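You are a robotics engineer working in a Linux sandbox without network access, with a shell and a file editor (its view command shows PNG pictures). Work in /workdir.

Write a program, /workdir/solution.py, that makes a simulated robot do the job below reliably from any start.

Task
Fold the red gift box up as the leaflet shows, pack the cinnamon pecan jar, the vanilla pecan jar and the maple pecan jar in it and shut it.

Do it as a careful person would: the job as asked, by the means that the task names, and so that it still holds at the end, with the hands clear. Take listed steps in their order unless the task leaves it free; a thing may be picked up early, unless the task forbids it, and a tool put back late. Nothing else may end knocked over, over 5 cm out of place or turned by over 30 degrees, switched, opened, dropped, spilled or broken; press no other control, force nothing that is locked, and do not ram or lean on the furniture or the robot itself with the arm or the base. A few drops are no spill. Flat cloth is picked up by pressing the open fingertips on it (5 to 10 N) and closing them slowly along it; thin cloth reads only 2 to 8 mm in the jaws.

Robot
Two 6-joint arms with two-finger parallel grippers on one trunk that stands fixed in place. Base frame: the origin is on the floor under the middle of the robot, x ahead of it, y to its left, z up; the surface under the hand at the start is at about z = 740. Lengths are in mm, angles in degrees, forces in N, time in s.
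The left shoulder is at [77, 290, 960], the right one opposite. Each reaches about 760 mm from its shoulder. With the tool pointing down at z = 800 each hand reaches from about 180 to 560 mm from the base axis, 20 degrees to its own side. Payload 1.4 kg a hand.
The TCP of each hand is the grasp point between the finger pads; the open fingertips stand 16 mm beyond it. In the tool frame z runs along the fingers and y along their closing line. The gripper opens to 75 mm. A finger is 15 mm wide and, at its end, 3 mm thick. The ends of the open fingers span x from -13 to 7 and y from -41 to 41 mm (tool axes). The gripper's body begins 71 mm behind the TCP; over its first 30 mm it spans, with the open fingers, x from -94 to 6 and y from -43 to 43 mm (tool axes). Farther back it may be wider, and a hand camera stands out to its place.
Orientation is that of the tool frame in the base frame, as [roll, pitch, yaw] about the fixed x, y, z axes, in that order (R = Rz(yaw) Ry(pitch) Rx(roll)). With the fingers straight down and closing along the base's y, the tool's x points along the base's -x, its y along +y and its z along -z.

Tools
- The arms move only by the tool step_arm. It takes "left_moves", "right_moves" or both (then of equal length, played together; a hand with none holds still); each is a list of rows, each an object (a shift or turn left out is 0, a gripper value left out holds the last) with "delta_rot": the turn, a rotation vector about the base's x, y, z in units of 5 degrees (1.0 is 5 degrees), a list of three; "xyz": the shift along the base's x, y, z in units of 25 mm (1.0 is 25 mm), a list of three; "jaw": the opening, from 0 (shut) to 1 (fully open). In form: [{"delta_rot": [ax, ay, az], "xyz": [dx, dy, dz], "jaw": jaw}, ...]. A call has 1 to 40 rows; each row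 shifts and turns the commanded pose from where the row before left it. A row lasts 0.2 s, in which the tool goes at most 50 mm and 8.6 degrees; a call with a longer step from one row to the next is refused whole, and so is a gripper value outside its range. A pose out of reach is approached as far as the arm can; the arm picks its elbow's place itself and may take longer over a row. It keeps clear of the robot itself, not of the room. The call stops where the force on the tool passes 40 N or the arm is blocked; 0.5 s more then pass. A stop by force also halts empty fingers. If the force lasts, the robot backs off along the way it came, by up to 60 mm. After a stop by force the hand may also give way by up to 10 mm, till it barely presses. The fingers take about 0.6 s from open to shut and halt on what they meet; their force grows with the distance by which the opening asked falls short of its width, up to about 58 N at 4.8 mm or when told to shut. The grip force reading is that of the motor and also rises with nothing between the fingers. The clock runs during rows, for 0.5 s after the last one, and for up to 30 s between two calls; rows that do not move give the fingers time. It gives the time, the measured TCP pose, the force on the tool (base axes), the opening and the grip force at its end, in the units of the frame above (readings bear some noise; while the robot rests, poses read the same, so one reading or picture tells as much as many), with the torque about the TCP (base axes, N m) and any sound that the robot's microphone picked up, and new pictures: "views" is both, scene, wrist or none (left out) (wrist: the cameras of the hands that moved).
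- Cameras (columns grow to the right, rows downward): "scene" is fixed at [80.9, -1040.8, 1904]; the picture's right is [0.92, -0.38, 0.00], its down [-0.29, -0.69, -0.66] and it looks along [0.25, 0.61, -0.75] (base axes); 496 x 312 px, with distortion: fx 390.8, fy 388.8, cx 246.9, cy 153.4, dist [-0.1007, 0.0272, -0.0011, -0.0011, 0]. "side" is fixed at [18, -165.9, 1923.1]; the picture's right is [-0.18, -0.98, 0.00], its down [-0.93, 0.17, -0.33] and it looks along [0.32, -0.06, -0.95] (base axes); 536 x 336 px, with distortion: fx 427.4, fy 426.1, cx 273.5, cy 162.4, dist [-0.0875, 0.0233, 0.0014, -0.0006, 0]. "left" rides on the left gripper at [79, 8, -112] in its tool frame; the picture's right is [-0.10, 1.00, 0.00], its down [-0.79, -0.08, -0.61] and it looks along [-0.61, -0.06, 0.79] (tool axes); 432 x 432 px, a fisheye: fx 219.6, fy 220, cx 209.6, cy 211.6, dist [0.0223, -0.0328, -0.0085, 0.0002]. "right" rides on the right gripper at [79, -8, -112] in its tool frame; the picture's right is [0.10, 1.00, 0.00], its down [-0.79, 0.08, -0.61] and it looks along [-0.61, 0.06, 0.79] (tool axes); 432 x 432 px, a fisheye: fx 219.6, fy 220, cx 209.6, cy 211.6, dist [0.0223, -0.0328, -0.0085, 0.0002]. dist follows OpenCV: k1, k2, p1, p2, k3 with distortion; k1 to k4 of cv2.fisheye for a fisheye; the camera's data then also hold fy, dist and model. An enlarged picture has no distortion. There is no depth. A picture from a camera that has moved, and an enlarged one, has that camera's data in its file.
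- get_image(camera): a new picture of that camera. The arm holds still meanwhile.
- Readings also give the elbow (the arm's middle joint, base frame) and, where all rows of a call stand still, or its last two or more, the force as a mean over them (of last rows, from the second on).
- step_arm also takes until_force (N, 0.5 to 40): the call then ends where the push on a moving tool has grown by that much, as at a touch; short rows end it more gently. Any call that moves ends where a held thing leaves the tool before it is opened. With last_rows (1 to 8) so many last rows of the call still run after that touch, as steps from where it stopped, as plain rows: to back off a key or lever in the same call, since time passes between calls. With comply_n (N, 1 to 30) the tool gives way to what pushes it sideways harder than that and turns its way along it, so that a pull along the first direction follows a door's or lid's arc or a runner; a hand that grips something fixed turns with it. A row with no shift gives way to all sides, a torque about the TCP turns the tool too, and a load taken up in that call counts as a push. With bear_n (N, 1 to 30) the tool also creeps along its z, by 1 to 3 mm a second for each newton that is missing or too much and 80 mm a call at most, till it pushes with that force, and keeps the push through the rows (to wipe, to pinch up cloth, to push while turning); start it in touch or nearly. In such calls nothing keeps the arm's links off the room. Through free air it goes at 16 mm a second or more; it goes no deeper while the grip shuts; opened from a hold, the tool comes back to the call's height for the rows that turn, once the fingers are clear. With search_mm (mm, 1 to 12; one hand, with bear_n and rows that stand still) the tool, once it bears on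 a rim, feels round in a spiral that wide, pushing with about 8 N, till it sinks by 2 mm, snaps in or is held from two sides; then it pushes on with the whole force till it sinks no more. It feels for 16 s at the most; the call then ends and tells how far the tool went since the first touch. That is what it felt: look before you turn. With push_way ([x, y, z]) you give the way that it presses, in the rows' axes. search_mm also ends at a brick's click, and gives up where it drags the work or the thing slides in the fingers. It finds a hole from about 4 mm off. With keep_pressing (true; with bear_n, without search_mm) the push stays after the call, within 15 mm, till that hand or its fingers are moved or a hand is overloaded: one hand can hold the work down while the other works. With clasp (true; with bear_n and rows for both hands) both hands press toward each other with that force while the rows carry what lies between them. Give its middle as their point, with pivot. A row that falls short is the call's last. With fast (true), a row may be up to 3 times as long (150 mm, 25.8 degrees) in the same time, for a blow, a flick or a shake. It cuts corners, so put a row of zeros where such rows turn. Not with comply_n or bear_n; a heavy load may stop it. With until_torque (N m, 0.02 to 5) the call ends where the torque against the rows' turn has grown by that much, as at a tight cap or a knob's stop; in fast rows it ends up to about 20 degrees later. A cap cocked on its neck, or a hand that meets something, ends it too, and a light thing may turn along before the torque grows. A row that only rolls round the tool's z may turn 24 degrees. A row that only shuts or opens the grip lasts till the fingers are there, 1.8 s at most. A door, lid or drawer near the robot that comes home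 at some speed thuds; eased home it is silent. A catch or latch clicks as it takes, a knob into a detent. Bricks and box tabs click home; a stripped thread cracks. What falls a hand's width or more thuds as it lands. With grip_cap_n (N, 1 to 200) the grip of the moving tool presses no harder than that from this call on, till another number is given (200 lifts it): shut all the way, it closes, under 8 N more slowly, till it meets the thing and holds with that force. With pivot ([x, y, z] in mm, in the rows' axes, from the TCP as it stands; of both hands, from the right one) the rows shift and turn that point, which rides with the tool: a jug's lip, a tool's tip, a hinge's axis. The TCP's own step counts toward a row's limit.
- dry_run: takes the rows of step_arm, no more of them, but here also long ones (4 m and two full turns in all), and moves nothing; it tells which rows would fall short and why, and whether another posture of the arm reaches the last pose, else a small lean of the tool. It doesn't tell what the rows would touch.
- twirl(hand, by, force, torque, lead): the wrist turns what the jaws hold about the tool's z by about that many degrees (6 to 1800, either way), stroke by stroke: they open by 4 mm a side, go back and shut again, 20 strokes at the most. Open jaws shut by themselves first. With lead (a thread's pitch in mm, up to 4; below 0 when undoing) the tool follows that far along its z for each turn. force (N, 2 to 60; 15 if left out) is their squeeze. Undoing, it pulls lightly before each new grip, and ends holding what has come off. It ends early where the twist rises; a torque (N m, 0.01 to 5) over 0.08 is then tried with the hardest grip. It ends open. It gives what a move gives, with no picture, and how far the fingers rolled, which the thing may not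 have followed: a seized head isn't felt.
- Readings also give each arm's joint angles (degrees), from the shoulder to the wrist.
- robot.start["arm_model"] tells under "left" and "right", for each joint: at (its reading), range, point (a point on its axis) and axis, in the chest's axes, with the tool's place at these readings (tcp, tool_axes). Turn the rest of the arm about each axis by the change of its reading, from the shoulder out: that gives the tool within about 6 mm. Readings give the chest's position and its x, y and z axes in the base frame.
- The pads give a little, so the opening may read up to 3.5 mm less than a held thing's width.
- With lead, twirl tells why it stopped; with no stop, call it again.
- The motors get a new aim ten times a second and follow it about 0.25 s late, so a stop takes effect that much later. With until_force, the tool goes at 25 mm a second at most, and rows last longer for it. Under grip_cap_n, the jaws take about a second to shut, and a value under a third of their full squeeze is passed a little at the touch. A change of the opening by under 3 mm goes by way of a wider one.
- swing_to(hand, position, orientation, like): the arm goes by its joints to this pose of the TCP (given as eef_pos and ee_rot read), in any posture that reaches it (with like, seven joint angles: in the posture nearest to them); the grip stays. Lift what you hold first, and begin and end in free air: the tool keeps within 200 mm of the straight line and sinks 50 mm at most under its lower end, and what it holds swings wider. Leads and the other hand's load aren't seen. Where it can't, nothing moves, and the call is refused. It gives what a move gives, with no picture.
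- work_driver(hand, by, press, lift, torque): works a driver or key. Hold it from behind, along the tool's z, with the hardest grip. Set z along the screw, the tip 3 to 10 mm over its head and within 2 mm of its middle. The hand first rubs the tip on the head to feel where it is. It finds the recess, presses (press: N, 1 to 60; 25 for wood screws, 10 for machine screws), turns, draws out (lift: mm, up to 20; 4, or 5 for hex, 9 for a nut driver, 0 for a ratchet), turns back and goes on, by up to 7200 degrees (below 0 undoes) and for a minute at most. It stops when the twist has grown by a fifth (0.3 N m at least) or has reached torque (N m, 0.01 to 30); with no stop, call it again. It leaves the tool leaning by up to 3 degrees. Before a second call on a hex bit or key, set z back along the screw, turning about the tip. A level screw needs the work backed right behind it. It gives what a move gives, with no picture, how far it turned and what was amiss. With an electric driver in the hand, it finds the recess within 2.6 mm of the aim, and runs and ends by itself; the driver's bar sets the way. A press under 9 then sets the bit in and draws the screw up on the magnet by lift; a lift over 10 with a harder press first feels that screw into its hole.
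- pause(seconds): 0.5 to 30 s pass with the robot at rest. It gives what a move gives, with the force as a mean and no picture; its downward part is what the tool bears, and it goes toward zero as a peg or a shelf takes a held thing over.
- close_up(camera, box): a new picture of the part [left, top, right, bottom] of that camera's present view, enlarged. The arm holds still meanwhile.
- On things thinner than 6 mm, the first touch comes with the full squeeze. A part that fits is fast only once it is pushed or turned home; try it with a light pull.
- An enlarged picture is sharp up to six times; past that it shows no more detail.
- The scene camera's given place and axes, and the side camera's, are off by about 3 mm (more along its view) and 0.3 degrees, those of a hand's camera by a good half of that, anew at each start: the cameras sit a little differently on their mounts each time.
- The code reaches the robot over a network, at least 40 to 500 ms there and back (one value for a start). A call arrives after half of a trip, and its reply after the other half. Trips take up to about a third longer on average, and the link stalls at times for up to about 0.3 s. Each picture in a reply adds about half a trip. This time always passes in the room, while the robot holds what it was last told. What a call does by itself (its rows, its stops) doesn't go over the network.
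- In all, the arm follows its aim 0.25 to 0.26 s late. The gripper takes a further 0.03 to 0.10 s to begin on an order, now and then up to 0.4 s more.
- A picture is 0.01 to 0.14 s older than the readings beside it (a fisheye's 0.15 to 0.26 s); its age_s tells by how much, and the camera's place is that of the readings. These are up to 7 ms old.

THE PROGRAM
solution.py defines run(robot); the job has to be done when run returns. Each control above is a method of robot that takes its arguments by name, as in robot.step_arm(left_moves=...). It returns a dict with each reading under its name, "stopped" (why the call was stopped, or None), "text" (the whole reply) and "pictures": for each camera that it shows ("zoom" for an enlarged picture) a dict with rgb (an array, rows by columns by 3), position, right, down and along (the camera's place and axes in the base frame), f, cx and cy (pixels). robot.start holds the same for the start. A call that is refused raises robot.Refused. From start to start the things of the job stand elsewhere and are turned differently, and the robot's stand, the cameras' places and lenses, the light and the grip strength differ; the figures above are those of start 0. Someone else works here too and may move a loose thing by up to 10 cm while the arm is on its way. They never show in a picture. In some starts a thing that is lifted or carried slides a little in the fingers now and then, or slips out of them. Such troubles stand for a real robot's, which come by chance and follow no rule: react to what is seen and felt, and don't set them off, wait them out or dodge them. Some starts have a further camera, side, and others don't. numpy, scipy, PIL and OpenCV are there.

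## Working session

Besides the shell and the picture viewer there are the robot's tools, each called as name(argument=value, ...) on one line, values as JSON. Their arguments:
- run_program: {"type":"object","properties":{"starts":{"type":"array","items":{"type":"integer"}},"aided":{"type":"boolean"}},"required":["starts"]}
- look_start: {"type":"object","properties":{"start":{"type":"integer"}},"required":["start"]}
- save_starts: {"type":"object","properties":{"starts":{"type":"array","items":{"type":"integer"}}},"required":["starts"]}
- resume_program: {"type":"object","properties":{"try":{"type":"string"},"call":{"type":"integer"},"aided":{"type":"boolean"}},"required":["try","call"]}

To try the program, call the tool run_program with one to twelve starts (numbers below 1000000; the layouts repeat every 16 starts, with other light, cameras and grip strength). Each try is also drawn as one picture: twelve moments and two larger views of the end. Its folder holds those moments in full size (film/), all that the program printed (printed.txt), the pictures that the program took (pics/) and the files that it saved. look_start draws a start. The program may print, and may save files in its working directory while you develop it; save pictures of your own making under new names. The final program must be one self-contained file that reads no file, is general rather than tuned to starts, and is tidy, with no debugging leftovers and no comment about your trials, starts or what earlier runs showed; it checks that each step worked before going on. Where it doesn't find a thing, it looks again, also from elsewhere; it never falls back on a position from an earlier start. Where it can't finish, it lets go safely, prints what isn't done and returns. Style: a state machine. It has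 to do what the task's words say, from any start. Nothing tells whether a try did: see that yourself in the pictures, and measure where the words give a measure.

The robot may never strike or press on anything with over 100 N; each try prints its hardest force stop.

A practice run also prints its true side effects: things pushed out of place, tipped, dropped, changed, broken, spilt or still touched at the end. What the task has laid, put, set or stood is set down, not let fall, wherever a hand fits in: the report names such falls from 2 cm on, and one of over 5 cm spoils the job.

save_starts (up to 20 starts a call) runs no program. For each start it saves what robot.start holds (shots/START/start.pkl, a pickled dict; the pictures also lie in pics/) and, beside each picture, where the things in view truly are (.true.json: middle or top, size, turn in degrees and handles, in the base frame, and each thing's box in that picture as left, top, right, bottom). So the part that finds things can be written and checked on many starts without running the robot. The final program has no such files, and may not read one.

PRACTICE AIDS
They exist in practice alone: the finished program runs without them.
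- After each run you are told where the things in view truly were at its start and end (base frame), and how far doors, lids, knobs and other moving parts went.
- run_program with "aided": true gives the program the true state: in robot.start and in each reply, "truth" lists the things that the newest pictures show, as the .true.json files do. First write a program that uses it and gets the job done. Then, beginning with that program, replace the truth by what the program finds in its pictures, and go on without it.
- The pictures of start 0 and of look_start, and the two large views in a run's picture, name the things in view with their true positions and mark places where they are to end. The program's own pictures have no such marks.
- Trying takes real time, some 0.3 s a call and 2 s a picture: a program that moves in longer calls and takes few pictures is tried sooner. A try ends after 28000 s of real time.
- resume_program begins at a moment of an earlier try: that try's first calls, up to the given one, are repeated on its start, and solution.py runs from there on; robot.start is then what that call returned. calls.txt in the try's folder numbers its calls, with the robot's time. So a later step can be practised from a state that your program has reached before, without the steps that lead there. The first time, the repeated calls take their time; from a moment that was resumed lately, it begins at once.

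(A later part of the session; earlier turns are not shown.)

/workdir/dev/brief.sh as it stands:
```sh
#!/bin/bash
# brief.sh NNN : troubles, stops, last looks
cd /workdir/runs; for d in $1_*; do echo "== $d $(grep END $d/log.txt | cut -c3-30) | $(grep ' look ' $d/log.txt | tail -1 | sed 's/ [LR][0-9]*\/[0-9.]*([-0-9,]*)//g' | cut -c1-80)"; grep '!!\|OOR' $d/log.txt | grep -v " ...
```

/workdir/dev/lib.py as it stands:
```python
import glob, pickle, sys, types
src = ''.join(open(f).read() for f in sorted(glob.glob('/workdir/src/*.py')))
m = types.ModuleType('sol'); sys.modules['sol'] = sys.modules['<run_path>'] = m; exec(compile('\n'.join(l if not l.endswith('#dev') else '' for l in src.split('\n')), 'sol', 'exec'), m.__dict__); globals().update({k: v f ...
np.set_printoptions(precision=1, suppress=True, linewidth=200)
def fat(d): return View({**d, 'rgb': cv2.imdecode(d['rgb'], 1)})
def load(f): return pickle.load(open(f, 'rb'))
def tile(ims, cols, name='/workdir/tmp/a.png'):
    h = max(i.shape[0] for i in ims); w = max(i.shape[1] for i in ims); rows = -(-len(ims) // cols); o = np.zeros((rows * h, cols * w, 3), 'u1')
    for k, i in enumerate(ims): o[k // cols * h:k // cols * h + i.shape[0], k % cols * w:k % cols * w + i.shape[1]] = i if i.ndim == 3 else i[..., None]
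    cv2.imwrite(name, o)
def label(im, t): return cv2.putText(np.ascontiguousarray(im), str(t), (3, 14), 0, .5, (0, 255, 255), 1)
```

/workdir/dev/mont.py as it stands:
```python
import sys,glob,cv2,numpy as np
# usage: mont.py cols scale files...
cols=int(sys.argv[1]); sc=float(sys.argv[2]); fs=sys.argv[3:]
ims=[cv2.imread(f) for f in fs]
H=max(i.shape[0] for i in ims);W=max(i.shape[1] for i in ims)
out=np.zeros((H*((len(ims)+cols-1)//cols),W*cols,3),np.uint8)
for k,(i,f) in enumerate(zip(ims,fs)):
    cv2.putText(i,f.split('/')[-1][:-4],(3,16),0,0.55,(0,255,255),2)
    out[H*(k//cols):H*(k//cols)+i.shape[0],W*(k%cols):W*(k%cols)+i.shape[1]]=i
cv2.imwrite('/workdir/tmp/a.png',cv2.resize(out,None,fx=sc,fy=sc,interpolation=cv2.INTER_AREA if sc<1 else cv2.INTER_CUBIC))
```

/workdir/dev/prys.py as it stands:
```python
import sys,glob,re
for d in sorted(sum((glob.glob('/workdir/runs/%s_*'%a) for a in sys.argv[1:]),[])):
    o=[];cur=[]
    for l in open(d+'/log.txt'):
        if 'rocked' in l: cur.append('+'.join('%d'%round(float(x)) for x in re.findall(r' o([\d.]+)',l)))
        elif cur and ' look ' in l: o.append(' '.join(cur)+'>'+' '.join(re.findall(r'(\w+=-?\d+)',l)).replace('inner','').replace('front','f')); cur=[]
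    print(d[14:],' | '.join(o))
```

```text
truly, at the start (base frame, mm): red gift box middle [339.0, -178.0, 742.0], turned -119.0 degrees; cinnamon pecan jar middle [541.0, 272.0, 761.0], turned 154.0 degrees; red gift box inside top [343.0, -180.0, 743.0], turned -119.0 degrees; vanilla pecan jar middle [431.0, 204.0, 761.0], turned 5.0 degrees; maple pecan jar middle [469.0, -355.0, 764.0], turned 96.0 degrees; red gift box back wall middle [417.0, -221.0, 741.0], turned to -0.0 degrees (shut 90.0, open 0.0); red gift box left front ear middle [322.0, -27.0, 742.0], turned to -0.0 degrees (shut 90.0, open 0.0); red gift box front wall middle [261.0, -136.0, 742.0], turned to -0.0 degrees (shut 90.0, open 0.0); red gift box right outer wall middle [274.0, -298.0, 741.0], turned to 0.0 degrees (shut 90.0, open 0.0); red gift box left inner wall middle [438.0, 3.0, 742.0], turned to -0.0 degrees (shut 90.0, open 0.0); red gift box right back ear middle [356.0, -330.0, 741.0], turned to 0.0 degrees (shut 90.0, open 0.0); red gift box left wall top middle [421.0, -28.0, 742.0], turned to -0.0 degrees (shut 90.0, open 0.0); red gift box right front ear middle [202.0, -246.0, 741.0], turned to 0.0 degrees (shut 90.0, open 0.0); large flame ring middle [305.0, 230.0, 749.0], turned -81.0 degrees; red gift box left outer wall middle [404.0, -59.0, 742.0], turned to -0.0 degrees (shut 90.0, open 0.0); red gift box right wall top middle [257.0, -329.0, 741.0], turned to -0.0 degrees (shut 90.0, open 0.0)
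truly, at the end (base frame, mm): red gift box middle [399.0, 23.0, 741.0], turned -91.0 degrees; cinnamon pecan jar middle [396.0, -36.0, 764.0], turned 83.0 degrees; red gift box inside top [403.0, 22.0, 743.0], turned -91.0 degrees; vanilla pecan jar middle [396.0, 17.0, 764.0], turned -55.0 degrees; maple pecan jar middle [393.0, 75.0, 764.0], turned -176.0 degrees; red gift box left wall top middle [400.0, 123.0, 807.0], turned to 77.8 degrees (shut 90.0, open 0.0); red gift box right wall top middle [398.0, -78.0, 807.0], turned to 81.1 degrees (shut 90.0, open 0.0); red gift box left lid wing middle [404.0, 113.0, 780.0], turned to 93.2 degrees (shut 90.0, open 0.0); red gift box left inner wall middle [400.0, 119.0, 776.0], turned to 101.5 degrees (shut 90.0, open 0.0); red gift box left outer wall middle [400.0, 126.0, 774.0], turned to 89.7 degrees (shut 90.0, open 0.0); red gift box left front ear middle [367.0, 123.0, 774.0], turned to 89.5 degrees (shut 90.0, open 0.0); red gift box right lid wing middle [403.0, -68.0, 780.0], turned to 92.9 degrees (shut 90.0, open 0.0); red gift box right outer wall middle [398.0, -81.0, 774.0], turned to 89.6 degrees (shut 90.0, open 0.0); red gift box right inner wall middle [398.0, -74.0, 776.0], turned to 98.2 degrees (shut 90.0, open 0.0); red gift box left back ear middle [432.0, 122.0, 773.0], turned to 89.5 degrees (shut 90.0, open 0.0); red gift box right front ear middle [365.0, -77.0, 774.0], turned to 89.5 degrees (shut 90.0, open 0.0)
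truly, parts that move: red gift box back wall turns from 90 (shut) to 0 (open) degrees: -0 at the start, -0.4 to 90.5 on the way, 88.2 at the end; red gift box left front ear turns from 90 (shut) to 0 (open) degrees: -0 at the start, -77.1 to 159.7 on the way, 89.5 at the end; red gift box front wall turns from 90 (shut) to 0 (open) degrees: -0 at the start, -0 to 161.1 on the way, 87.8 at the end; red gift box right outer wall turns from 90 (shut) to 0 (open) degrees: 0 at the start, -0.1 to 90.4 on the way, 89.6 at the end; red gift box left inner wall turns from 90 (shut) to 0 (open) degrees: -0 at the start, -0 to 125.7 on the way, 101.5 at the end; red gift box right back ear turns from 90 (shut) to 0 (open) degrees: 0 at the start, 0 to 170.9 on the way, 89.8 at the end; red gift box left wall top turns from 90 (shut) to 0 (open) degrees: -0 at the start, -2 to 80.5 on the way, 77.8 at the end; red gift box right front ear turns from 90 (shut) to 0 (open) degrees: 0 at the start, -77.1 to 159.3 on the way, 89.5 at the end

start 70: the program ran to its end; ended at 978 s after 550 calls; force stops 0; side effects: none; picture: runs/082_start70/film.png
truly, at the start (base frame, mm): red gift box middle [307.0, 0.0, 741.0], turned -68.0 degrees; cinnamon pecan jar middle [436.0, 405.0, 761.0], turned -71.0 degrees; red gift box inside top [311.0, 1.0, 743.0], turned -68.0 degrees; vanilla pecan jar middle [420.0, 293.0, 761.0], turned -70.0 degrees; maple pecan jar middle [311.0, -451.0, 761.0], turned -64.0 degrees; red gift box right outer wall middle [359.0, -126.0, 741.0], turned to -0.0 degrees (shut 90.0, open 0.0); red gift box right front ear middle [273.0, -149.0, 741.0], turned to -0.0 degrees (shut 90.0, open 0.0); red gift box right wall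 top middle [372.0, -159.0, 741.0], turned to 0.0 degrees (shut 90.0, open 0.0); red gift box front wall middle [225.0, -34.0, 741.0], turned to 0.0 degrees (shut 90.0, open 0.0); red gift box right back ear middle [436.0, -83.0, 741.0], turned to 0.0 degrees (shut 90.0, open 0.0); red gift box back wall middle [389.0, 34.0, 741.0], turned to -0.0 degrees (shut 90.0, open 0.0); red gift box right inner wall middle [386.0, -192.0, 741.0], turned to 0.0 degrees (shut 90.0, open 0.0); large flame ring middle [305.0, 230.0, 749.0], turned -81.0 degrees; red gift box left wall top middle [241.0, 158.0, 741.0], turned to 0.0 degrees (shut 90.0, open 0.0); red gift box left back ear middle [340.0, 149.0, 741.0], turned to 0.0 degrees (shut 90.0, open 0.0); red gift box left outer wall middle [255.0, 125.0, 741.0], turned to -0.0 degrees (shut 90.0, open 0.0)
truly, at the end (base frame, mm): red gift box middle [406.0, 20.0, 741.0], turned -91.0 degrees; cinnamon pecan jar middle [400.0, -35.0, 764.0], turned -161.0 degrees; red gift box inside top [410.0, 20.0, 743.0], turned -91.0 degrees; vanilla pecan jar middle [403.0, 13.0, 764.0], turned -141.0 degrees; maple pecan jar middle [405.0, 73.0, 764.0], turned 17.0 degrees; red gift box right wall top middle [404.0, -80.0, 807.0], turned to 80.3 degrees (shut 90.0, open 0.0); red gift box left wall top middle [407.0, 120.0, 807.0], turned to 76.6 degrees (shut 90.0, open 0.0); red gift box right lid wing middle [411.0, -71.0, 780.0], turned to 93.0 degrees (shut 90.0, open 0.0); red gift box right outer wall middle [404.0, -84.0, 774.0], turned to 89.6 degrees (shut 90.0, open 0.0); red gift box right inner wall middle [404.0, -77.0, 776.0], turned to 99.0 degrees (shut 90.0, open 0.0); red gift box left lid wing middle [413.0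, 110.0, 780.0], turned to 93.5 degrees (shut 90.0, open 0.0); red gift box right front ear middle [372.0, -80.0, 773.0], turned to 89.5 degrees (shut 90.0, open 0.0); red gift box left inner wall middle [407.0, 116.0, 776.0], turned to 102.6 degrees (shut 90.0, open 0.0); red gift box left outer wall middle [407.0, 123.0, 774.0], turned to 89.7 degrees (shut 90.0, open 0.0); red gift box left front ear middle [375.0, 120.0, 773.0], turned to 89.5 degrees (shut 90.0, open 0.0); red gift box left back ear middle [440.0, 119.0, 774.0], turned to 89.5 degrees (shut 90.0, open 0.0)
truly, parts that move: red gift box right outer wall turns from 90 (shut) to 0 (open) degrees: -0 at the start, -0.1 to 90.4 on the way, 89.6 at the end; red gift box right front ear turns from 90 (shut) to 0 (open) degrees: -0 at the start, -77.3 to 159.3 on the way, 89.5 at the end; red gift box right wall top turns from 90 (shut) to 0 (open) degrees: 0 at the start, -1.5 to 84 on the way, 80.3 at the end; red gift box front wall turns from 90 (shut) to 0 (open) degrees: 0 at the start, 0 to 161.1 on the way, 88.6 at the end; red gift box right back ear turns from 90 (shut) to 0 (open) degrees: 0 at the start, 0 to 172 on the way, 89.5 at the end; red gift box back wall turns from 90 (shut) to 0 (open) degrees: -0 at the start, -0.4 to 90.1 on the way, 86.5 at the end; red gift box right inner wall turns from 90 (shut) to 0 (open) degrees: 0 at the start, 0 to 122.2 on the way, 99 at the end; red gift box left wall top turns from 90 (shut) to 0 (open) degrees: 0 at the start, -0.5 to 80.4 on the way, 76.6 at the end

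start 72: the program ran to its end; ended at 967 s after 689 calls; force stops 5, the hardest at 55 N; side effects: none; picture: runs/082_start72/film.png
truly, at the start (base frame, mm): red gift box middle [329.0, -112.0, 741.0], turned -107.0 degrees; cinnamon pecan jar middle [442.0, 289.0, 761.0], turned 74.0 degrees; red gift box inside top [333.0, -113.0, 743.0], turned -107.0 degrees; vanilla pecan jar middle [510.0, 152.0, 761.0], turned -16.0 degrees; maple pecan jar middle [315.0, -424.0, 761.0], turned -19.0 degrees; red gift box front wall middle [245.0, -85.0, 741.0], turned to 0.0 degrees (shut 90.0, open 0.0); red gift box right outer wall middle [289.0, -241.0, 741.0], turned to -0.0 degrees (shut 90.0, open 0.0); large flame ring middle [305.0, 280.0, 749.0], turned -81.0 degrees; red gift box right front ear middle [209.0, -205.0, 741.0], turned to -0.0 degrees (shut 90.0, open 0.0); red gift box back wall middle [415.0, -138.0, 741.0], turned to -0.0 degrees (shut 90.0, open 0.0); red gift box right wall top middle [278.0, -276.0, 741.0], turned to 0.0 degrees (shut 90.0, open 0.0); red gift box right back ear middle [376.0, -257.0, 741.0], turned to 0.0 degrees (shut 90.0, open 0.0); red gift box right inner wall middle [268.0, -309.0, 741.0], turned to 0.0 degrees (shut 90.0, open 0.0); red gift box left outer wall middle [370.0, 18.0, 741.0], turned to -0.0 degrees (shut 90.0, open 0.0); red gift box left front ear middle [283.0, 34.0, 741.0], turned to -0.0 degrees (shut 90.0, open 0.0); red gift box left back ear middle [450.0, -18.0, 741.0], turned to 0.0 degrees (shut 90.0, open 0.0)
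truly, at the end (base frame, mm): red gift box middle [436.0, -17.0, 741.0], turned -92.0 degrees; cinnamon pecan jar middle [428.0, -59.0, 764.0], turned 0.0 degrees; red gift box inside top [440.0, -17.0, 743.0], turned -92.0 degrees; vanilla pecan jar middle [434.0, 4.0, 764.0], turned -114.0 degrees; maple pecan jar middle [315.0, -424.0, 761.0], turned -19.0 degrees; red gift box right lid wing middle [503.0, -136.0, 861.0], turned to 1.1 degrees (shut 90.0, open 0.0); red gift box tuck flap middle [520.0, -21.0, 943.0], turned to -0.1 degrees (shut 90.0, open 0.0); red gift box left lid wing middle [514.0, 96.0, 860.0], turned to -1.2 degrees (shut 90.0, open 0.0); red gift box right wall top middle [432.0, -117.0, 807.0], turned to 76.2 degrees (shut 90.0, open 0.0); red gift box left inner wall middle [441.0, 94.0, 806.0], turned to 70.4 degrees (shut 90.0, open 0.0); red gift box lid middle [509.0, -20.0, 860.0], turned to -1.0 degrees (shut 90.0, open 0.0); red gift box left wall top middle [442.0, 126.0, 796.0], turned to 45.8 degrees (shut 90.0, open 0.0); red gift box right inner wall middle [432.0, -113.0, 776.0], turned to 103.0 degrees (shut 90.0, open 0.0); red gift box right outer wall middle [432.0, -120.0, 774.0], turned to 89.7 degrees (shut 90.0, open 0.0); red gift box right front ear middle [400.0, -115.0, 773.0], turned to 89.5 degrees (shut 90.0, open 0.0); red gift box right back ear middle [467.0, -118.0, 776.0], turned to 89.6 degrees (shut 90.0, open 0.0)
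truly, parts that move: red gift box front wall turns from 90 (shut) to 0 (open) degrees: 0 at the start, 0 to 161.8 on the way, 88.3 at the end; red gift box right outer wall turns from 90 (shut) to 0 (open) degrees: -0 at the start, -0.2 to 90.4 on the way, 89.7 at the end; red gift box right front ear turns from 90 (shut) to 0 (open) degrees: -0 at the start, -78.9 to 159.2 on the way, 89.5 at the end; red gift box back wall turns from 90 (shut) to 0 (open) degrees: -0 at the start, -0.5 to 91.6 on the way, 82.7 at the end; red gift box right wall top turns from 90 (shut) to 0 (open) degrees: 0 at the start, -3.4 to 80.7 on the way, 76.2 at the end; red gift box right back ear turns from 90 (shut) to 0 (open) degrees: 0 at the start, 0 to 172 on the way, 89.6 at the end; red gift box right inner wall turns from 90 (shut) to 0 (open) degrees: 0 at the start, -0.1 to 122.4 on the way, 103 at the end; red gift box left outer wall turns from 90 (shut) to 0 (open) degrees: -0 at the start, -0.1 to 90.5 on the way, 51.8 at the end

start 75: the program ran to its end; ended at 803 s after 568 calls; force stops 1, the hardest at 45 N; side effects: none; picture: runs/082_start75/film.png
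truly, at the start (base frame, mm): red gift box middle [400.0, 8.0, 741.0], turned -67.0 degrees; cinnamon pecan jar middle [576.0, 395.0, 761.0], turned 140.0 degrees; red gift box inside top [403.0, 10.0, 743.0], turned -67.0 degrees; vanilla pecan jar middle [411.0, 260.0, 761.0], turned 46.0 degrees; maple pecan jar middle [315.0, -401.0, 761.0], turned 3.0 degrees; large flame ring middle [305.0, 280.0, 749.0], turned -81.0 degrees; red gift box left inner wall middle [319.0, 199.0, 741.0], turned to 0.0 degrees (shut 90.0, open 0.0); red gift box left wall top middle [333.0, 166.0, 741.0], turned to 0.0 degrees (shut 90.0, open 0.0); red gift box left back ear middle [432.0, 157.0, 741.0], turned to 0.0 degrees (shut 90.0, open 0.0); red gift box left outer wall middle [347.0, 133.0, 741.0], turned to -0.0 degrees (shut 90.0, open 0.0); red gift box left lid wing middle [517.0, 184.0, 741.0], turned to 0.0 degrees (shut 90.0, open 0.0); red gift box front wall middle [318.0, -27.0, 741.0], turned to 0.0 degrees (shut 90.0, open 0.0); red gift box left front ear middle [270.0, 89.0, 741.0], turned to -0.0 degrees (shut 90.0, open 0.0); red gift box right front ear middle [368.0, -141.0, 741.0], turned to -0.0 degrees (shut 90.0, open 0.0); red gift box back wall middle [482.0, 43.0, 741.0], turned to -0.0 degrees (shut 90.0, open 0.0); red gift box right outer wall middle [453.0, -117.0, 741.0], turned to -0.0 degrees (shut 90.0, open 0.0)
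truly, at the end (base frame, mm): red gift box middle [426.0, 17.0, 741.0], turned -93.0 degrees; cinnamon pecan jar middle [415.0, -35.0, 764.0], turned 55.0 degrees; red gift box inside top [430.0, 17.0, 743.0], turned -93.0 degrees; vanilla pecan jar middle [426.0, 14.0, 764.0], turned -16.0 degrees; maple pecan jar middle [427.0, 72.0, 764.0], turned 58.0 degrees; red gift box right wall top middle [421.0, -83.0, 807.0], turned to 81.3 degrees (shut 90.0, open 0.0); red gift box left wall top middle [432.0, 117.0, 807.0], turned to 78.0 degrees (shut 90.0, open 0.0); red gift box right lid wing middle [430.0, -74.0, 783.0], turned to 92.3 degrees (shut 90.0, open 0.0); red gift box left lid wing middle [440.0, 108.0, 783.0], turned to 91.1 degrees (shut 90.0, open 0.0); red gift box right outer wall middle [420.0, -86.0, 774.0], turned to 89.6 degrees (shut 90.0, open 0.0); red gift box right inner wall middle [421.0, -79.0, 776.0], turned to 98.0 degrees (shut 90.0, open 0.0); red gift box right front ear middle [386.0, -81.0, 775.0], turned to 89.5 degrees (shut 90.0, open 0.0); red gift box right back ear middle [456.0, -85.0, 775.0], turned to 89.5 degrees (shut 90.0, open 0.0); red gift box left front ear middle [397.0, 119.0, 775.0], turned to 89.5 degrees (shut 90.0, open 0.0); red gift box left inner wall middle [432.0, 113.0, 776.0], turned to 101.2 degrees (shut 90.0, open 0.0); red gift box left outer wall middle [432.0, 120.0, 774.0], turned to 89.6 degrees (shut 90.0, open 0.0)
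truly, parts that move: red gift box left inner wall turns from 90 (shut) to 0 (open) degrees: 0 at the start, 0 to 124.1 on the way, 101.2 at the end; red gift box left wall top turns from 90 (shut) to 0 (open) degrees: 0 at the start, -3.3 to 81.9 on the way, 78 at the end; red gift box left back ear turns from 90 (shut) to 0 (open) degrees: 0 at the start, 0 to 172 on the way, 89.5 at the end; red gift box left outer wall turns from 90 (shut) to 0 (open) degrees: -0 at the start, -0.6 to 90.5 on the way, 89.6 at the end; red gift box left lid wing turns from 90 (shut) to 0 (open) degrees: 0 at the start, -3.4 to 172 on the way, 91.1 at the end; red gift box front wall turns from 90 (shut) to 0 (open) degrees: 0 at the start, 0 to 161.1 on the way, 84 at the end; red gift box left front ear turns from 90 (shut) to 0 (open) degrees: -0 at the start, -77.4 to 160.4 on the way, 89.5 at the end; red gift box right front ear turns from 90 (shut) to 0 (open) degrees: -0 at the start, -77.4 to 153.5 on the way, 89.5 at the end
```

```bash
cd /workdir && dev/brief.sh 082; awk '/lock_left/{p=1} p' runs/082_start72/log.txt | cut -c1-190 | head -90
```

```text
== 082_start48 END done t=665 real=871 cpu= |   479 look 412,32,-2 err 4,7,0 lid=119 flap=82
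== 082_start52 END done t=741 real=952 cpu= |   537 look 408,27,-1 err -4,2,0 lid=87 flap=91
== 082_start53 END done t=676 real=914 cpu= |   487 look 413,30,1 err -2,-4,0 lid=92 flap=82
== 082_start55 END done t=635 real=878 cpu= |   491 look 406,25,-1 err -2,3,0 lid=91 flap=79
  !! raising the front wall: stopped in row 26 (right hand): the force on the tool passed its limit at 41 N (the readings are from
== 082_start57 END done t=720 real=913 cpu= |   527 look 412,30,1 err 0,-1,1 lid=91 flap=81
  !! putting the jars out of the way: the maple jar stands elsewhere
== 082_start58 END done t=661 real=864 cpu= |   480 look 409,35,0 err -10,3,0 lid=93 flap=82
   > 316 right hand OOR: row 1 (row 1: the arm can't take that pose from this posture; short by 0.0 mm and 3.0 degrees)
== 082_start60 END done t=938 real=1110 cpu |   550 look 408,27,-3 err 0,-1,0 lid=86 flap=93
== 082_start63 END done t=705 real=897 cpu= |   508 look 408,16,-1 err 3,0,0 lid=93 flap=79
== 082_start67 END done t=916 real=1061 cpu |   535 look 405,22,0 err 6,-1,1 lid=89 flap=87
  !! packing the jars: the maple jar stands elsewhere
== 082_start70 END done t=976 real=1141 cpu |   550 look 414,23,-1 err 8,3,0 lid=120 flap=82
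  !! packing the jars: the vanilla jar is not where it was
  !! packing the jars: the vanilla jar is not where it was
== 082_start72 END pack_jars t=966 real=110 |   689 look 433,-11,-2 err -3,6,0 innerL=94/30
  !! packing the jars: the box is not where it was
  !! packing the jars: the vanilla jar is not where it was
  !! packing the jars: stopped in row 1 (left hand): the force on the tool passed its limit at 43 N (the readings are from after t
  !! packing the jars: stopped in row 2 (left hand): the force on the tool passed its limit at 44 N (the readings are from after t
  !! packing the jars: stopped in row 1 (left hand): the force on the tool passed its limit at 40 N (the readings are from after t
  !! packing the jars: stopped in row 1 (left hand): the force on the tool passed its limit at 40 N (the readings are from after t
   > 608 right hand OOR: row 4 (row 4: joint 4 at its end (1 is at the shoulder); short by 4.0 mm and 0.0 degrees)
  !! packing the jars: stopped in row 2 (left hand): the force on the tool passed its limit at 55 N (the readings are from after t
== 082_start75 END done t=802 real=992 cpu= |   568 look 419,19,-3 err -7,2,0 lid=92 flap=80
   > 161 right hand OOR: row 13 (row 13: the arm would meet the other arm; short by 2.0 mm and 5.0 degrees)
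   > 528 left hand OOR: row 5 (row 5: the arm would meet the other arm; short by 10.0 mm and 6.0 degrees)
  !! shutting the lid: a hand cannot reach
# 306 lock_left t=481 real=592
  309 aim  err -4,-1,0 R168/0.96(1,2,0) L236/0.99(0,1,-1) feR=90/82
  314 grip right back ear | R 99,-100,28 e 3,0,0 F 5,1,2 o1.8
  317 grip left back ear | L 56,101,48 e 0,1,-1 F 2,-2,0 o1.8
  323 look 424,0,-1 err -7,-1,0 L154/0.99(0,-1,0) R231/0.96(0,2,-1) feR=90/82
  327 grip right ears | R 2,-100,13 e 1,0,-1 F -3,-1,8 o2.2
  330 look 425,0,0 err -5,-2,1 L161/0.99(-1,-1,0) 
  333 stood | L 26,79,64 e 6,0,6 F -1,2,4 o58.8
  334 rolled | L 23,98,23 e 3,-2,1 F 2,0,0 o11.6
  335 press 8 clicks 0 | L 25,100,15 e -6,0,0 F -8,3,22 o10.1
   > 336 stopped in row 1 (left hand): the held thing left the tool; the commanded pose is now the measured one
  337 press 16 clicks 0 | L 25,100,13 e -5,0,-2 F -4,-2,24 o9.5
  338 press 24 clicks 0 | L 21,102,8 e -10,2,-7 F -2,-5,26 o9.5
  339 press 32 clicks 0 | L 19,103,5 e -12,3,-11 F 0,-5,26 o9.5
  341 rolled | L 18,99,19 e -2,-1,-3 F 2,-2,-2 o9.9
   > 342 stopped in row 1 (left hand): the held thing left the tool; the commanded pose is now the measured one
  343 press 8 clicks 0 | L 20,101,13 e -11,1,-3 F -9,1,20 o9.4
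  344 press 16 clicks 0 | L 19,101,12 e -12,1,-4 F -2,-4,19 o9.3
  345 press 24 clicks 0 | L 15,101,8 e -16,1,-8 F -5,0,26 o9.4
  346 press 32 clicks 0 | L 12,103,5 e -19,3,-11 F -2,-6,24 o9.3
   > 347 heard: click, click
  353 look 429,-1,-3 err -4,-2,-1 L363/0.96(0,-1,-1) R277/0.98(0,0,-1) front=89 back=82
# 353 lock_left t=550 real=698
# 353 lock_right t=550 real=698
  356 aim  err -4,-2,-1 L165/0.98(1,0,0) 
  362 look 425,1,0 err -6,-3,0 L125/0.99(-1,1,0) R269/0.98(0,-2,0) feR=90/82
  367 stood | R 24,-78,63 e 4,1,5 F 0,0,2 o58.9
  368 rolled | R 22,-97,26 e 2,2,3 F -1,0,0 o10.4
   > 369 stopped in row 7 (right hand): the held thing left the tool; the commanded pose is now the measured one
  370 press 8 clicks 0 | R 25,-99,16 e -6,1,0 F -1,3,17 o9.4
   > 371 heard: click, click
  371 press 16 clicks 2 | R 23,-100,13 e -8,0,-2 F -5,1,26 o9.4
  378 look 427,1,1 err -5,-1,0 L322/0.95(1,1,1) R321/0.98(-1,-1,-1) front=88 back=82
# 378 lock_right t=589 real=750
# 378 pack_jars t=589 real=750
   > 379 every row is in reach
  386 cinnamon at 440,340 true 448,339,761 seen cinnamon 443,340 0.71
  391 cinnamon at 443,340 true 448,339,761 seen cinnamon 442,341 0.68
  395 jar | L 29,338,13 e 1,0,0 F 0,0,2 o46.8
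  396 jar | L 27,339,72 e -2,1,-4 F 1,0,-2 o46.8
  397 jar | L -19,248,89 e 1,1,-2 F 0,0,-1 o46.8
  398 jar | L 1,-63,89 e -1,1,-2 F -4,4,-1 o46.8
  399 aim  err -5,-1,0 L72/0.99(0,1,-4) topL=85/77
  402 jar | L 3,-64,17 e 1,0,3 F 1,0,6 o46.8
  407 look 427,1,1 err -5,-1,0 L321/0.94(0,2,0) R313/0.96(0,-2,-1) 
  packed {'cinnamon': np.float64(-54.320153104040905)}
# 407 pack_jars t=628 real=785
   > 408 every row is in reach
  415 vanilla at 520,240 true 531,240,761 seen vanilla 523,244 0.61
  419 vanilla at 523,244 true 531,240,761 seen vanilla 521,245 0.57
  423 jar | L 104,238,12 e -1,0,0 F -1,0,0 o46.9
  424 jar | L 102,238,68 e -3,0,-8 F 1,0,-3 o46.3
  425 jar | L -21,247,87 e -1,0,-4 F 3,0,-2 o46.3
  426 jar | L 2,-7,89 e 0,0,-2 F -5,3,-2 o46.3
  427 aim  err -27,131,-8 L13/-2.81BAD 
  !! packing the jars: the box is not where it was
# 427 pack_jars t=655 real=809
  430 trouble | L 2,-7,89 e 0,0,-2 F -5,3,-2 o46.3 | R -81,-333,191 e -13,-3,-9 F 0,-1,-1 o0.0
   > 431 stopped in row 8 (left hand): the force on the tool changed by as much as was asked; the commanded pose now lies on the row's line, as far along as th
  438 look 453,-131,9 err -1,0,0 L284/0.81(1,-1,-1) R205/0.97(0,1,2) topL=85/76
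  447 jars maple 309,-431 (315,-424,761) vanilla 422,7 (432,-3,761)
  packed {'cinnamon': np.float64(-54.320153104040905)}
  450 look 449,-132,9 err -5,-1,0 L280/0.87(-1,0,0) R283/0.89(-1,0,-1) topL=85/76
  packed {'cinnamon': np.float64(-48.782532240016586)}
# 450 pack_jars t=682 real=845
  454 aim  err -5,-1,0 L181/0.97(0,2,-2) R211/0.85(0,1,1) 
  465 look 429,1,1 err -5,-1,-1 L293/0.92(0,1,1) R328/0.96(-1,-1,0) 
# 465 pack_jars t=704 real=869
   > 466 every row is in reach
  471 vanilla at 422,7 true 425,130,761 seen 
  !! packing the jars: the vanilla jar is not where it was
# 471 pack_jars t=713 real=877
  474 trouble | L -3,-1,81 e 0,0,0 F 0,1,1 o75.1 | R -69,-330,200 e 1,-1,0 F 0,0,1 o0.0
  481 look 428,0,1 err -6,-2,-1 L294/0.92(0,1,0) R318/0.96(-1,-1,0) 
  490 jars maple 309,-430 (315,-424,761) vanilla 417,138 (425,130,761)
  packed {'cinnamon': np.float64(-48.782532240016586)}
  493 look 428,1,1 err -6,-1,-1 L292/0.92(0,1,0) R323/0.96(0,-1,0) 
  packed {'cinnamon': np.float64(-45.459836225971884)}
# 493 pack_jars t=736 real=905
   > 494 every row is in reach
  501 vanilla at 417,138 true 425,130,761 seen vanilla 418,131 0.87
  506 vanilla at 418,131 true 425,130,761 seen vanilla 408,138 0.84
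   > 507 stopped in row 1 (left hand): the force on the tool passed its limit at 43 N
  !! packing the jars: stopped in row 1 (left hand): the force on the tool passed its limit at 43 N (the readings are from after the st
# 507 pack_jars t=753 real=919
  510 trouble | L 0,120,68 e 0,0,0 F -5,6,16 o74.9 | R -68,-330,202 e 2,0,2 F 1,0,1 o0.0
  517 look 432,-6,1 err -6,0,0 L292/0.93(0,1,0) R324/0.96(0,-1,0) 
   > 518 every row is in reach
  524 vanilla at 408,138 true 425,130,761 seen vanilla 418,132 0.79
  529 vanilla at 418,132 true 425,130,761 seen vanilla 414,133 0.84
```

```bash
cd /workdir && ls runs/082_start72 | grep '^04[0-3]\|^039' ; python3 dev/mont.py 3 1 runs/082_start72/0399_aimL.jpg runs/082_start72/0419_jar.jpg runs/082_start72/0427_aimL.jpg runs/082_start72/0429_troubleR.jpg runs/082_start72/0430_trouble.jpg runs/082_start72/0438_lookL.jpg; sed -n '420,434p' runs/082_start72/calls.txt | cut -c1-250
```

```text
0391_jar.jpg
0391_jar.pkl
0399_aimL.jpg
0399_fit.pkl
0407_fit.pkl
0407_lookL.jpg
0407_lookR.jpg
0415_jar.jpg
0415_jar.pkl
0419_jar.jpg
0419_jar.pkl
0427_aimL.jpg
0427_fit.pkl
0428_troubleL.jpg
0429_troubleR.jpg
0430_trouble.jpg
0438_fit.pkl
0438_lookL.jpg
0438_lookR.jpg
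420 644.6 s step_arm
421 646.2 s step_arm
422 647.2 s step_arm
423 649.3 s step_arm
424 650.5 s step_arm
425 653.0 s step_arm
426 655.4 s step_arm
427 655.6 s get_image
428 656.0 s get_image
429 656.4 s get_image
430 656.7 s get_image
431 660.1 s step_arm
432 661.2 s step_arm
433 662.8 s step_arm
434 663.9 s step_arm
```

View /workdir/tmp/a.png

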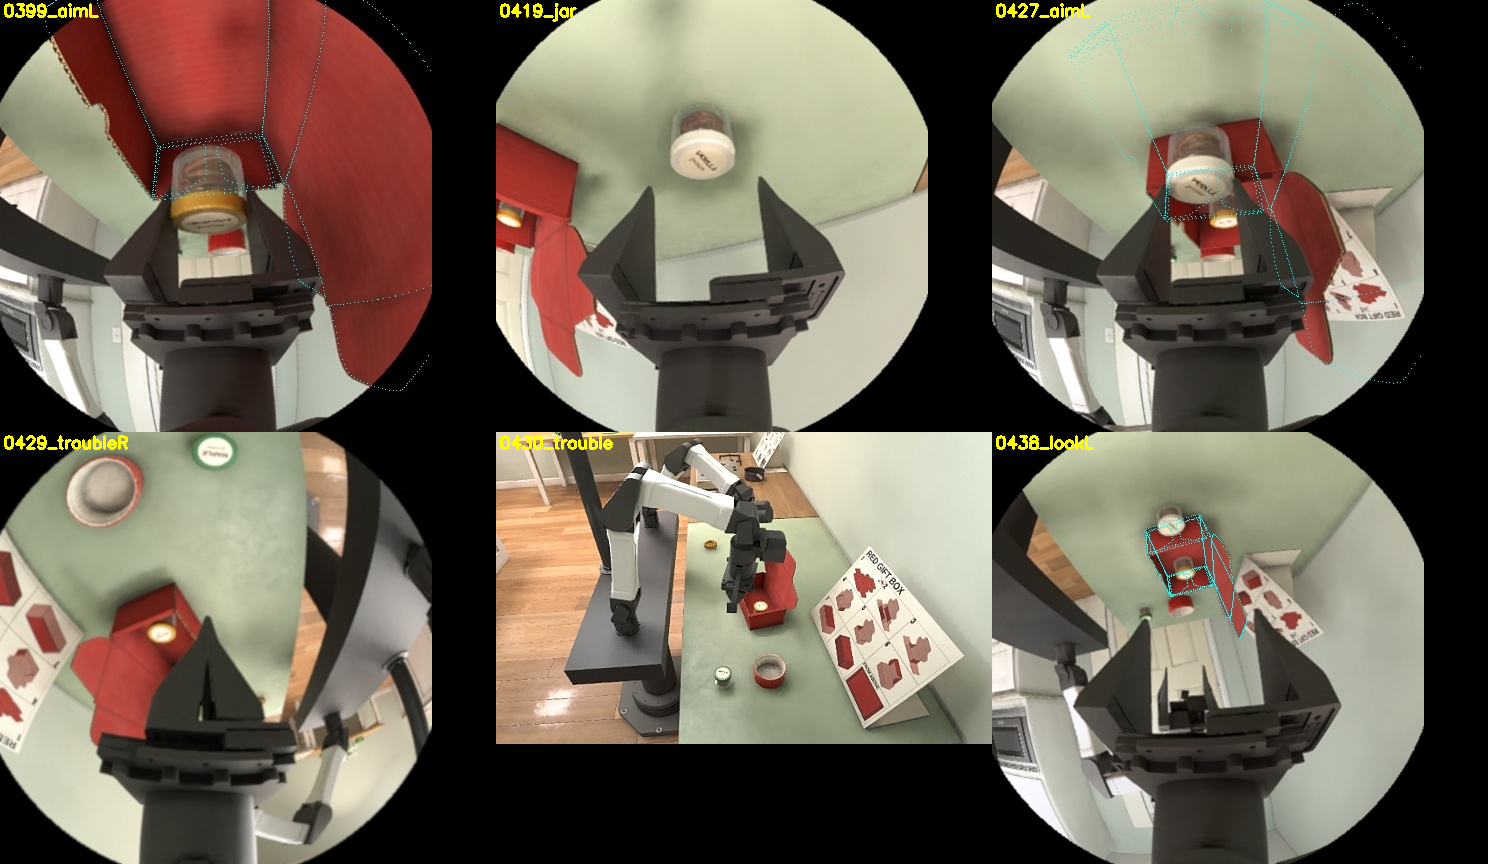

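```bash
cd /workdir && awk '/shut_lid/{p=1} p' runs/082_start75/log.txt | cut -c1-170 | head -50; echo; awk '/pack_jars/{p=1} /fold_wings/{p=0} p' runs/082_start70/log.txt | grep -v ' jar |' | cut -c1-150 | head -40; grep -B8 -A6 '!!' runs/082_start55/log.txt | cut -c1-170; python3 dev/prys.py 082 | tail -15 | cut -c1-200
```

```text
# 514 shut_lid t=735 real=920
  517 aim  err -6,1,0 R242/0.91(-1,0,-1) 
  522 aim  err -7,0,0 L216/0.92(0,0,0) 
  526 grip tuck flap | L 63,50,214 e -2,3,1 F 3,0,6 o2.0
  527 flap top | L 81,45,171 e -1,-2,3 F -3,4,4 o2.0 | R -20,-102,53 e 2,-2,-1 F 1,-1,0 o8.9
   > 528 left hand OOR: row 5 (row 5: the arm would meet the other arm; short by 10.0 mm and 6.0 degrees)
   > 529 left hand OOR: row 1 (row 1: the arm would meet the other arm; short by 25.0 mm and 2.0 degrees)
  !! shutting the lid: a hand cannot reach
# 529 shut_lid t=756 real=944
  532 trouble | L 57,50,194 e 0,0,0 F 1,-2,0 o2.0 | R -20,-100,54 e 2,0,0 F -1,-1,0 o8.9
   > 534 left hand OOR: row 1 (row 1: the arm would meet the other arm; short by 7.0 mm and 0.0 degrees)
   > 535 left hand OOR: row 1 (row 1: the arm would meet the other arm; short by 22.0 mm and 0.0 degrees)
  540 look 413,21,-4 err -4,3,1 L323/0.86(0,0,1) R301/0.92(1,0,0) lid=0/-4 flap=51/54
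  543 aim  err -4,3,1 L96/0.95(-1,2,-4) 
  550 forked | L 55,1,174 e 0,0,0 F 4,-2,4 o53.6
  552 lowering | L 23,1,155 e 1,0,0 F 3,-3,4 o53.6
  556 lowering | L -4,1,128 e -1,1,0 F -2,3,1 o53.9
  560 lowering | L -19,2,96 e -1,1,-1 F -4,2,2 o53.4
  562 flap free | L -24,-2,88 e 9,-1,1 F -2,2,1 o74.7
  564 pressed | L -31,-2,65 e 7,-1,0 F 1,0,4 o74.7
  568 look 419,19,-3 err -7,2,0 L289/0.89(0,0,0) R282/0.97(0,0,1) lid=92 flap=80
# 568 shut_lid t=802 real=992
# END done t=802 real=992 cpu=21

# 335 pack_jars t=624 real=805
   > 336 every row is in reach
  342 cinnamon at 436,410 true 436,405,761 seen cinnamon 435,410 0.74
  344 cinnamon at 435,410 true 436,405,761 seen cinnamon 434,411 0.69
  353 aim  err 7,2,1 L66/0.99(2,0,-2) topL=85/77
  361 look 430,-9,1 err 6,2,0 L325/0.95(1,1,0) R316/0.97(0,-1,-1) 
  packed {'cinnamon': np.float64(-53.23791279695759)}
# 361 pack_jars t=667 real=843
   > 362 every row is in reach
  367 vanilla at 420,297 true 420,293,761 seen 
  !! packing the jars: the vanilla jar is not where it was
# 367 pack_jars t=679 real=852
  370 trouble | L 1,303,81 e 0,0,0 F 0,0,2 o75.0 | R -84,-335,192 e -15,-15,-8 F 0,0,1 o0.0
  377 look 430,-9,1 err 6,2,0 L323/0.95(1,1,0) R331/0.97(0,-1,-1) 
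  386 jars maple 314,-455 (311,-451,761) vanilla 421,301 (420,293,761)
  packed {'cinnamon': np.float64(-53.23791279695759)}
  389 look 430,-8,1 err 6,3,0 L322/0.95(0,0,-1) R322/0.95(0,-1,-1) 
  packed {'cinnamon': np.float64(-53.00371096696707)}
# 389 pack_jars t=708 real=887
   > 390 every row is in reach
  397 vanilla at 421,301 true 420,293,761 seen 
  !! packing the jars: the vanilla jar is not where it was
# 397 pack_jars t=722 real=896
  400 trouble | L 5,306,83 e 3,0,2 F -2,0,-1 o75.0 | R -81,-336,195 e -13,-15,-5 F -1,0,1 o0.0
  407 look 429,-9,1 err 5,2,0 L322/0.94(0,1,0) R320/0.95(0,-1,-1) 
  416 jars maple 315,-453 (311,-451,761) vanilla 422,298 (420,293,761)
  packed {'cinnamon': np.float64(-53.00371096696707)}
  419 look 431,-9,1 err 7,2,0 L324/0.95(1,0,-1) R346/0.97(0,0,-1) 
  packed {'cinnamon': np.float64(-52.92934934263384)}
# 419 pack_jars t=751 real=928
   > 420 every row is in reach
  427 vanilla at 422,298 true 420,293,761 seen vanilla 416,301 0.49
  429 vanilla at 416,301 true 420,293,761 seen vanilla 415,301 0.50
  438 aim  err 7,2,0 L55/0.98(3,0,-1) 
  447 look 430,-9,1 err 6,2,1 L321/0.92(1,1,-1) R323/0.95(0,-1,-1) 
  packed {'cinnamon': np.float64(-53.675507552035995)}
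# 447 pack_jars t=795 real=970
   > 448 every row is in reach
  454 maple at 315,-453 true 311,-451,761 seen maple 313,-454 0.83
  457 maple at 313,-454 true 311,-451,761 seen maple 313,-454 0.77
  102 aim  err -1,1,0 R168/0.99(0,0,2) 
  105 grip panel | R -83,-43,49 e 4,-3,4 F -1,0,-1 o2.5
  106 bent | R -37,-41,54 e 5,-1,1 F -2,-2,6 o2.5
  110 look 401,-128,1 err 0,0,0 L336/0.97(0,-1,0) R333/0.99(0,1,1) front=49/50
# 110 front_wall t=119 real=170
  112 aim  err 0,0,0 L158/0.98(2,3,-2) 
  118 aim  err 0,1,0 R126/0.99(0,2,0) 
   > 120 stopped in row 26 (right hand): the force on the tool passed its limit at 41 N
  !! raising the front wall: stopped in row 26 (right hand): the force on the tool passed its limit at 41 N (the readings are from afte
# 120 front_wall t=137 real=191
  123 trouble | L 39,59,5 e 1,-3,2 F 1,0,4 o0.0 | R -15,-41,24 e 0,0,0 F -4,1,6 o0.1
  130 look 430,-136,6 err 1,1,0 L330/0.96(-1,-1,-2) R358/0.99(0,1,0) front=89/90 feL=-33/-33 feR=-33/-33
# 130 front_ears t=146 real=211
  133 aim  err 1,1,0 L215/0.99(2,3,0) R181/0.97(0,1,-3) 
  139 grip front ears | L -40,136,41 e -1,5,1 F -3,5,1 o2.4 | R -42,-135,39 e -3,-4,-1 F -3,-3,1 o2.2
082_start48 53 61 60>f=17 | 53 49 49>beL=16 | 53 49 51>beR=18 | 60+62 58+59 58+57>L=13 R=13
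082_start52 63 61 60>f=16 | 50 49 49>beL=12 | 51 49 48>beL=22 | 49 50 48>feR=87 beR=16 | 60+65 60+64 58+57>L=13 feL=86 R=15 feR=87
082_start53 68 61 60>f=17 | 53 50 50>beL=17 | 53 50 50>feR=87 beR=21 | 63+51 59+65 59+65>L=13 R=13 feR=87
082_start55 52 60 60>f=16 | 53 49 50>feL=87 beL=15 | 54 50 49>beR=18 | 59+64 60+59 58+58>L=13 feL=87 R=13
082_start57 61 61 59>f=16 | 50 49 49>beL=12 | 50 48 49>beR=14 | 65+59 59+59 60+58>L=16 R=13
082_start58 64 61 60>f=17 | 52 48 49>beL=12 | 53 50 48>feR=88 beR=16 | 60+52 59+64 59+59>L=13 R=11 feR=88 | 63 62 57>R=19 feR=88
082_start60 55 55 61>f=13 | 49 47 49>beL=12 | 51 49 49>beR=16 | 65+60 64+60 57+57>L=16 R=14
082_start63 61 61 60>f=18 | 51 50 52>beL=17 | 53 49 48>beR=17 | 64+65 59+65 59+63>L=14 feL=87 R=16
082_start67 54 61 57>f=16 | 47 49 48>beL=0 | 50 48 49>beL=15 | 50 49 49>beR=16 | 65+59 64+58 58+59>L=16 R=14
082_start70 56 60 59>f=19 | 51 50 48>beL=13 | 52 50 48>beR=13 | 65+60 64+58 58+59>L=15 R=16
082_start72 64 60 60>f=17 | 52 49 49>beL=16 | 55 51 49>feR=90 beR=21 | 52+65 59+59 58+59>L=12 R=15 feR=90 | 62 58 57>L=19 feR=90
082_start75 52 61 60>f=16 | 49 49 49>beL=6 | 49 49 48>beL=7 | 49 50 49>beL=14 | 50 49 47>feR=85 beR=16 | 52+64 65+59 60+59>L=12 R=14 feR=85 | 63 58 59>L=17 feR=85
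```

```bash
cd /workdir && python3 dev/mont.py 3 1 runs/082_start70/0367_jar.jpg runs/082_start70/0427_jar.jpg runs/082_start75/0532_trouble.jpg runs/082_start75/0568_lookL.jpg runs/082_start75/0568_lookR.jpg runs/082_start70/0550_lookL.jpg; cat dev/t_jar.py | cut -c1-220; ls runs/082_start75/film
```

```text
import sys,re,json; sys.path.insert(0,'/workdir/dev')
from lib import *
def truth(s):
    T={}
    for f in glob.glob('/workdir/shots/%d/pics/*.true.json'%(s%16)):
        j=json.load(open(f))
        for t in j if isinstance(j,list) else j.get('things') or j.get('truth'):
            if 'pecan' in t['name']: T[t['name'].split()[0]]=vec(*t['centre'][:2])
    return T
for d in sorted(sum((glob.glob('/workdir/runs/'+a) for a in sys.argv[1:]),[])):
    s=int(d.split('start')[1]); T=truth(s); e=vec(*map(int,re.search(r'err (\S+)',open(d+'/log.txt').read())[1].split(',')[:2])); o=''
    vs=[fat(v) for v in load(sorted(glob.glob(d+'/*_survey.pkl'))[0])]; L=[l for v in vs for l in find_lids(v) if l.score>.06]; J=find_jars(vs)
    for j in JARS:
        g=[l for l in L if l.jar==j and np.linalg.norm(l.spot-e-T[j])<28]; b=[l for l in L if l.jar==j and np.linalg.norm(l.spot-e-T[j])>=28]
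        o+=' %s %d/%.2f%s %s'%(j[0],len(g),sum(l.score for l in g),' FP%d/%.2f'%(len(b),max(l.score for l in b)) if b else '',(J[j]-e-T[j]).round().astype(int) if j in J else None)
    o+=' |'
    for f in sorted(glob.glob(d+'/*_jar.pkl')):
        v,spot=load(f); o+=' '+','.join('%s%d'%(l.jar[0],100*l.score) for l in find_lids(fat(v),spot-60,spot+60,cell=1.))+';'
    print(s,o.replace('[ ','[').replace('  ',' '))
00_0s.png
01_34s.png
02_68s.png
03_108s.png
04_155s.png
05_219s.png
06_272s.png
07_378s.png
08_521s.png
09_644s.png
10_755s.png
11_803s.png
```

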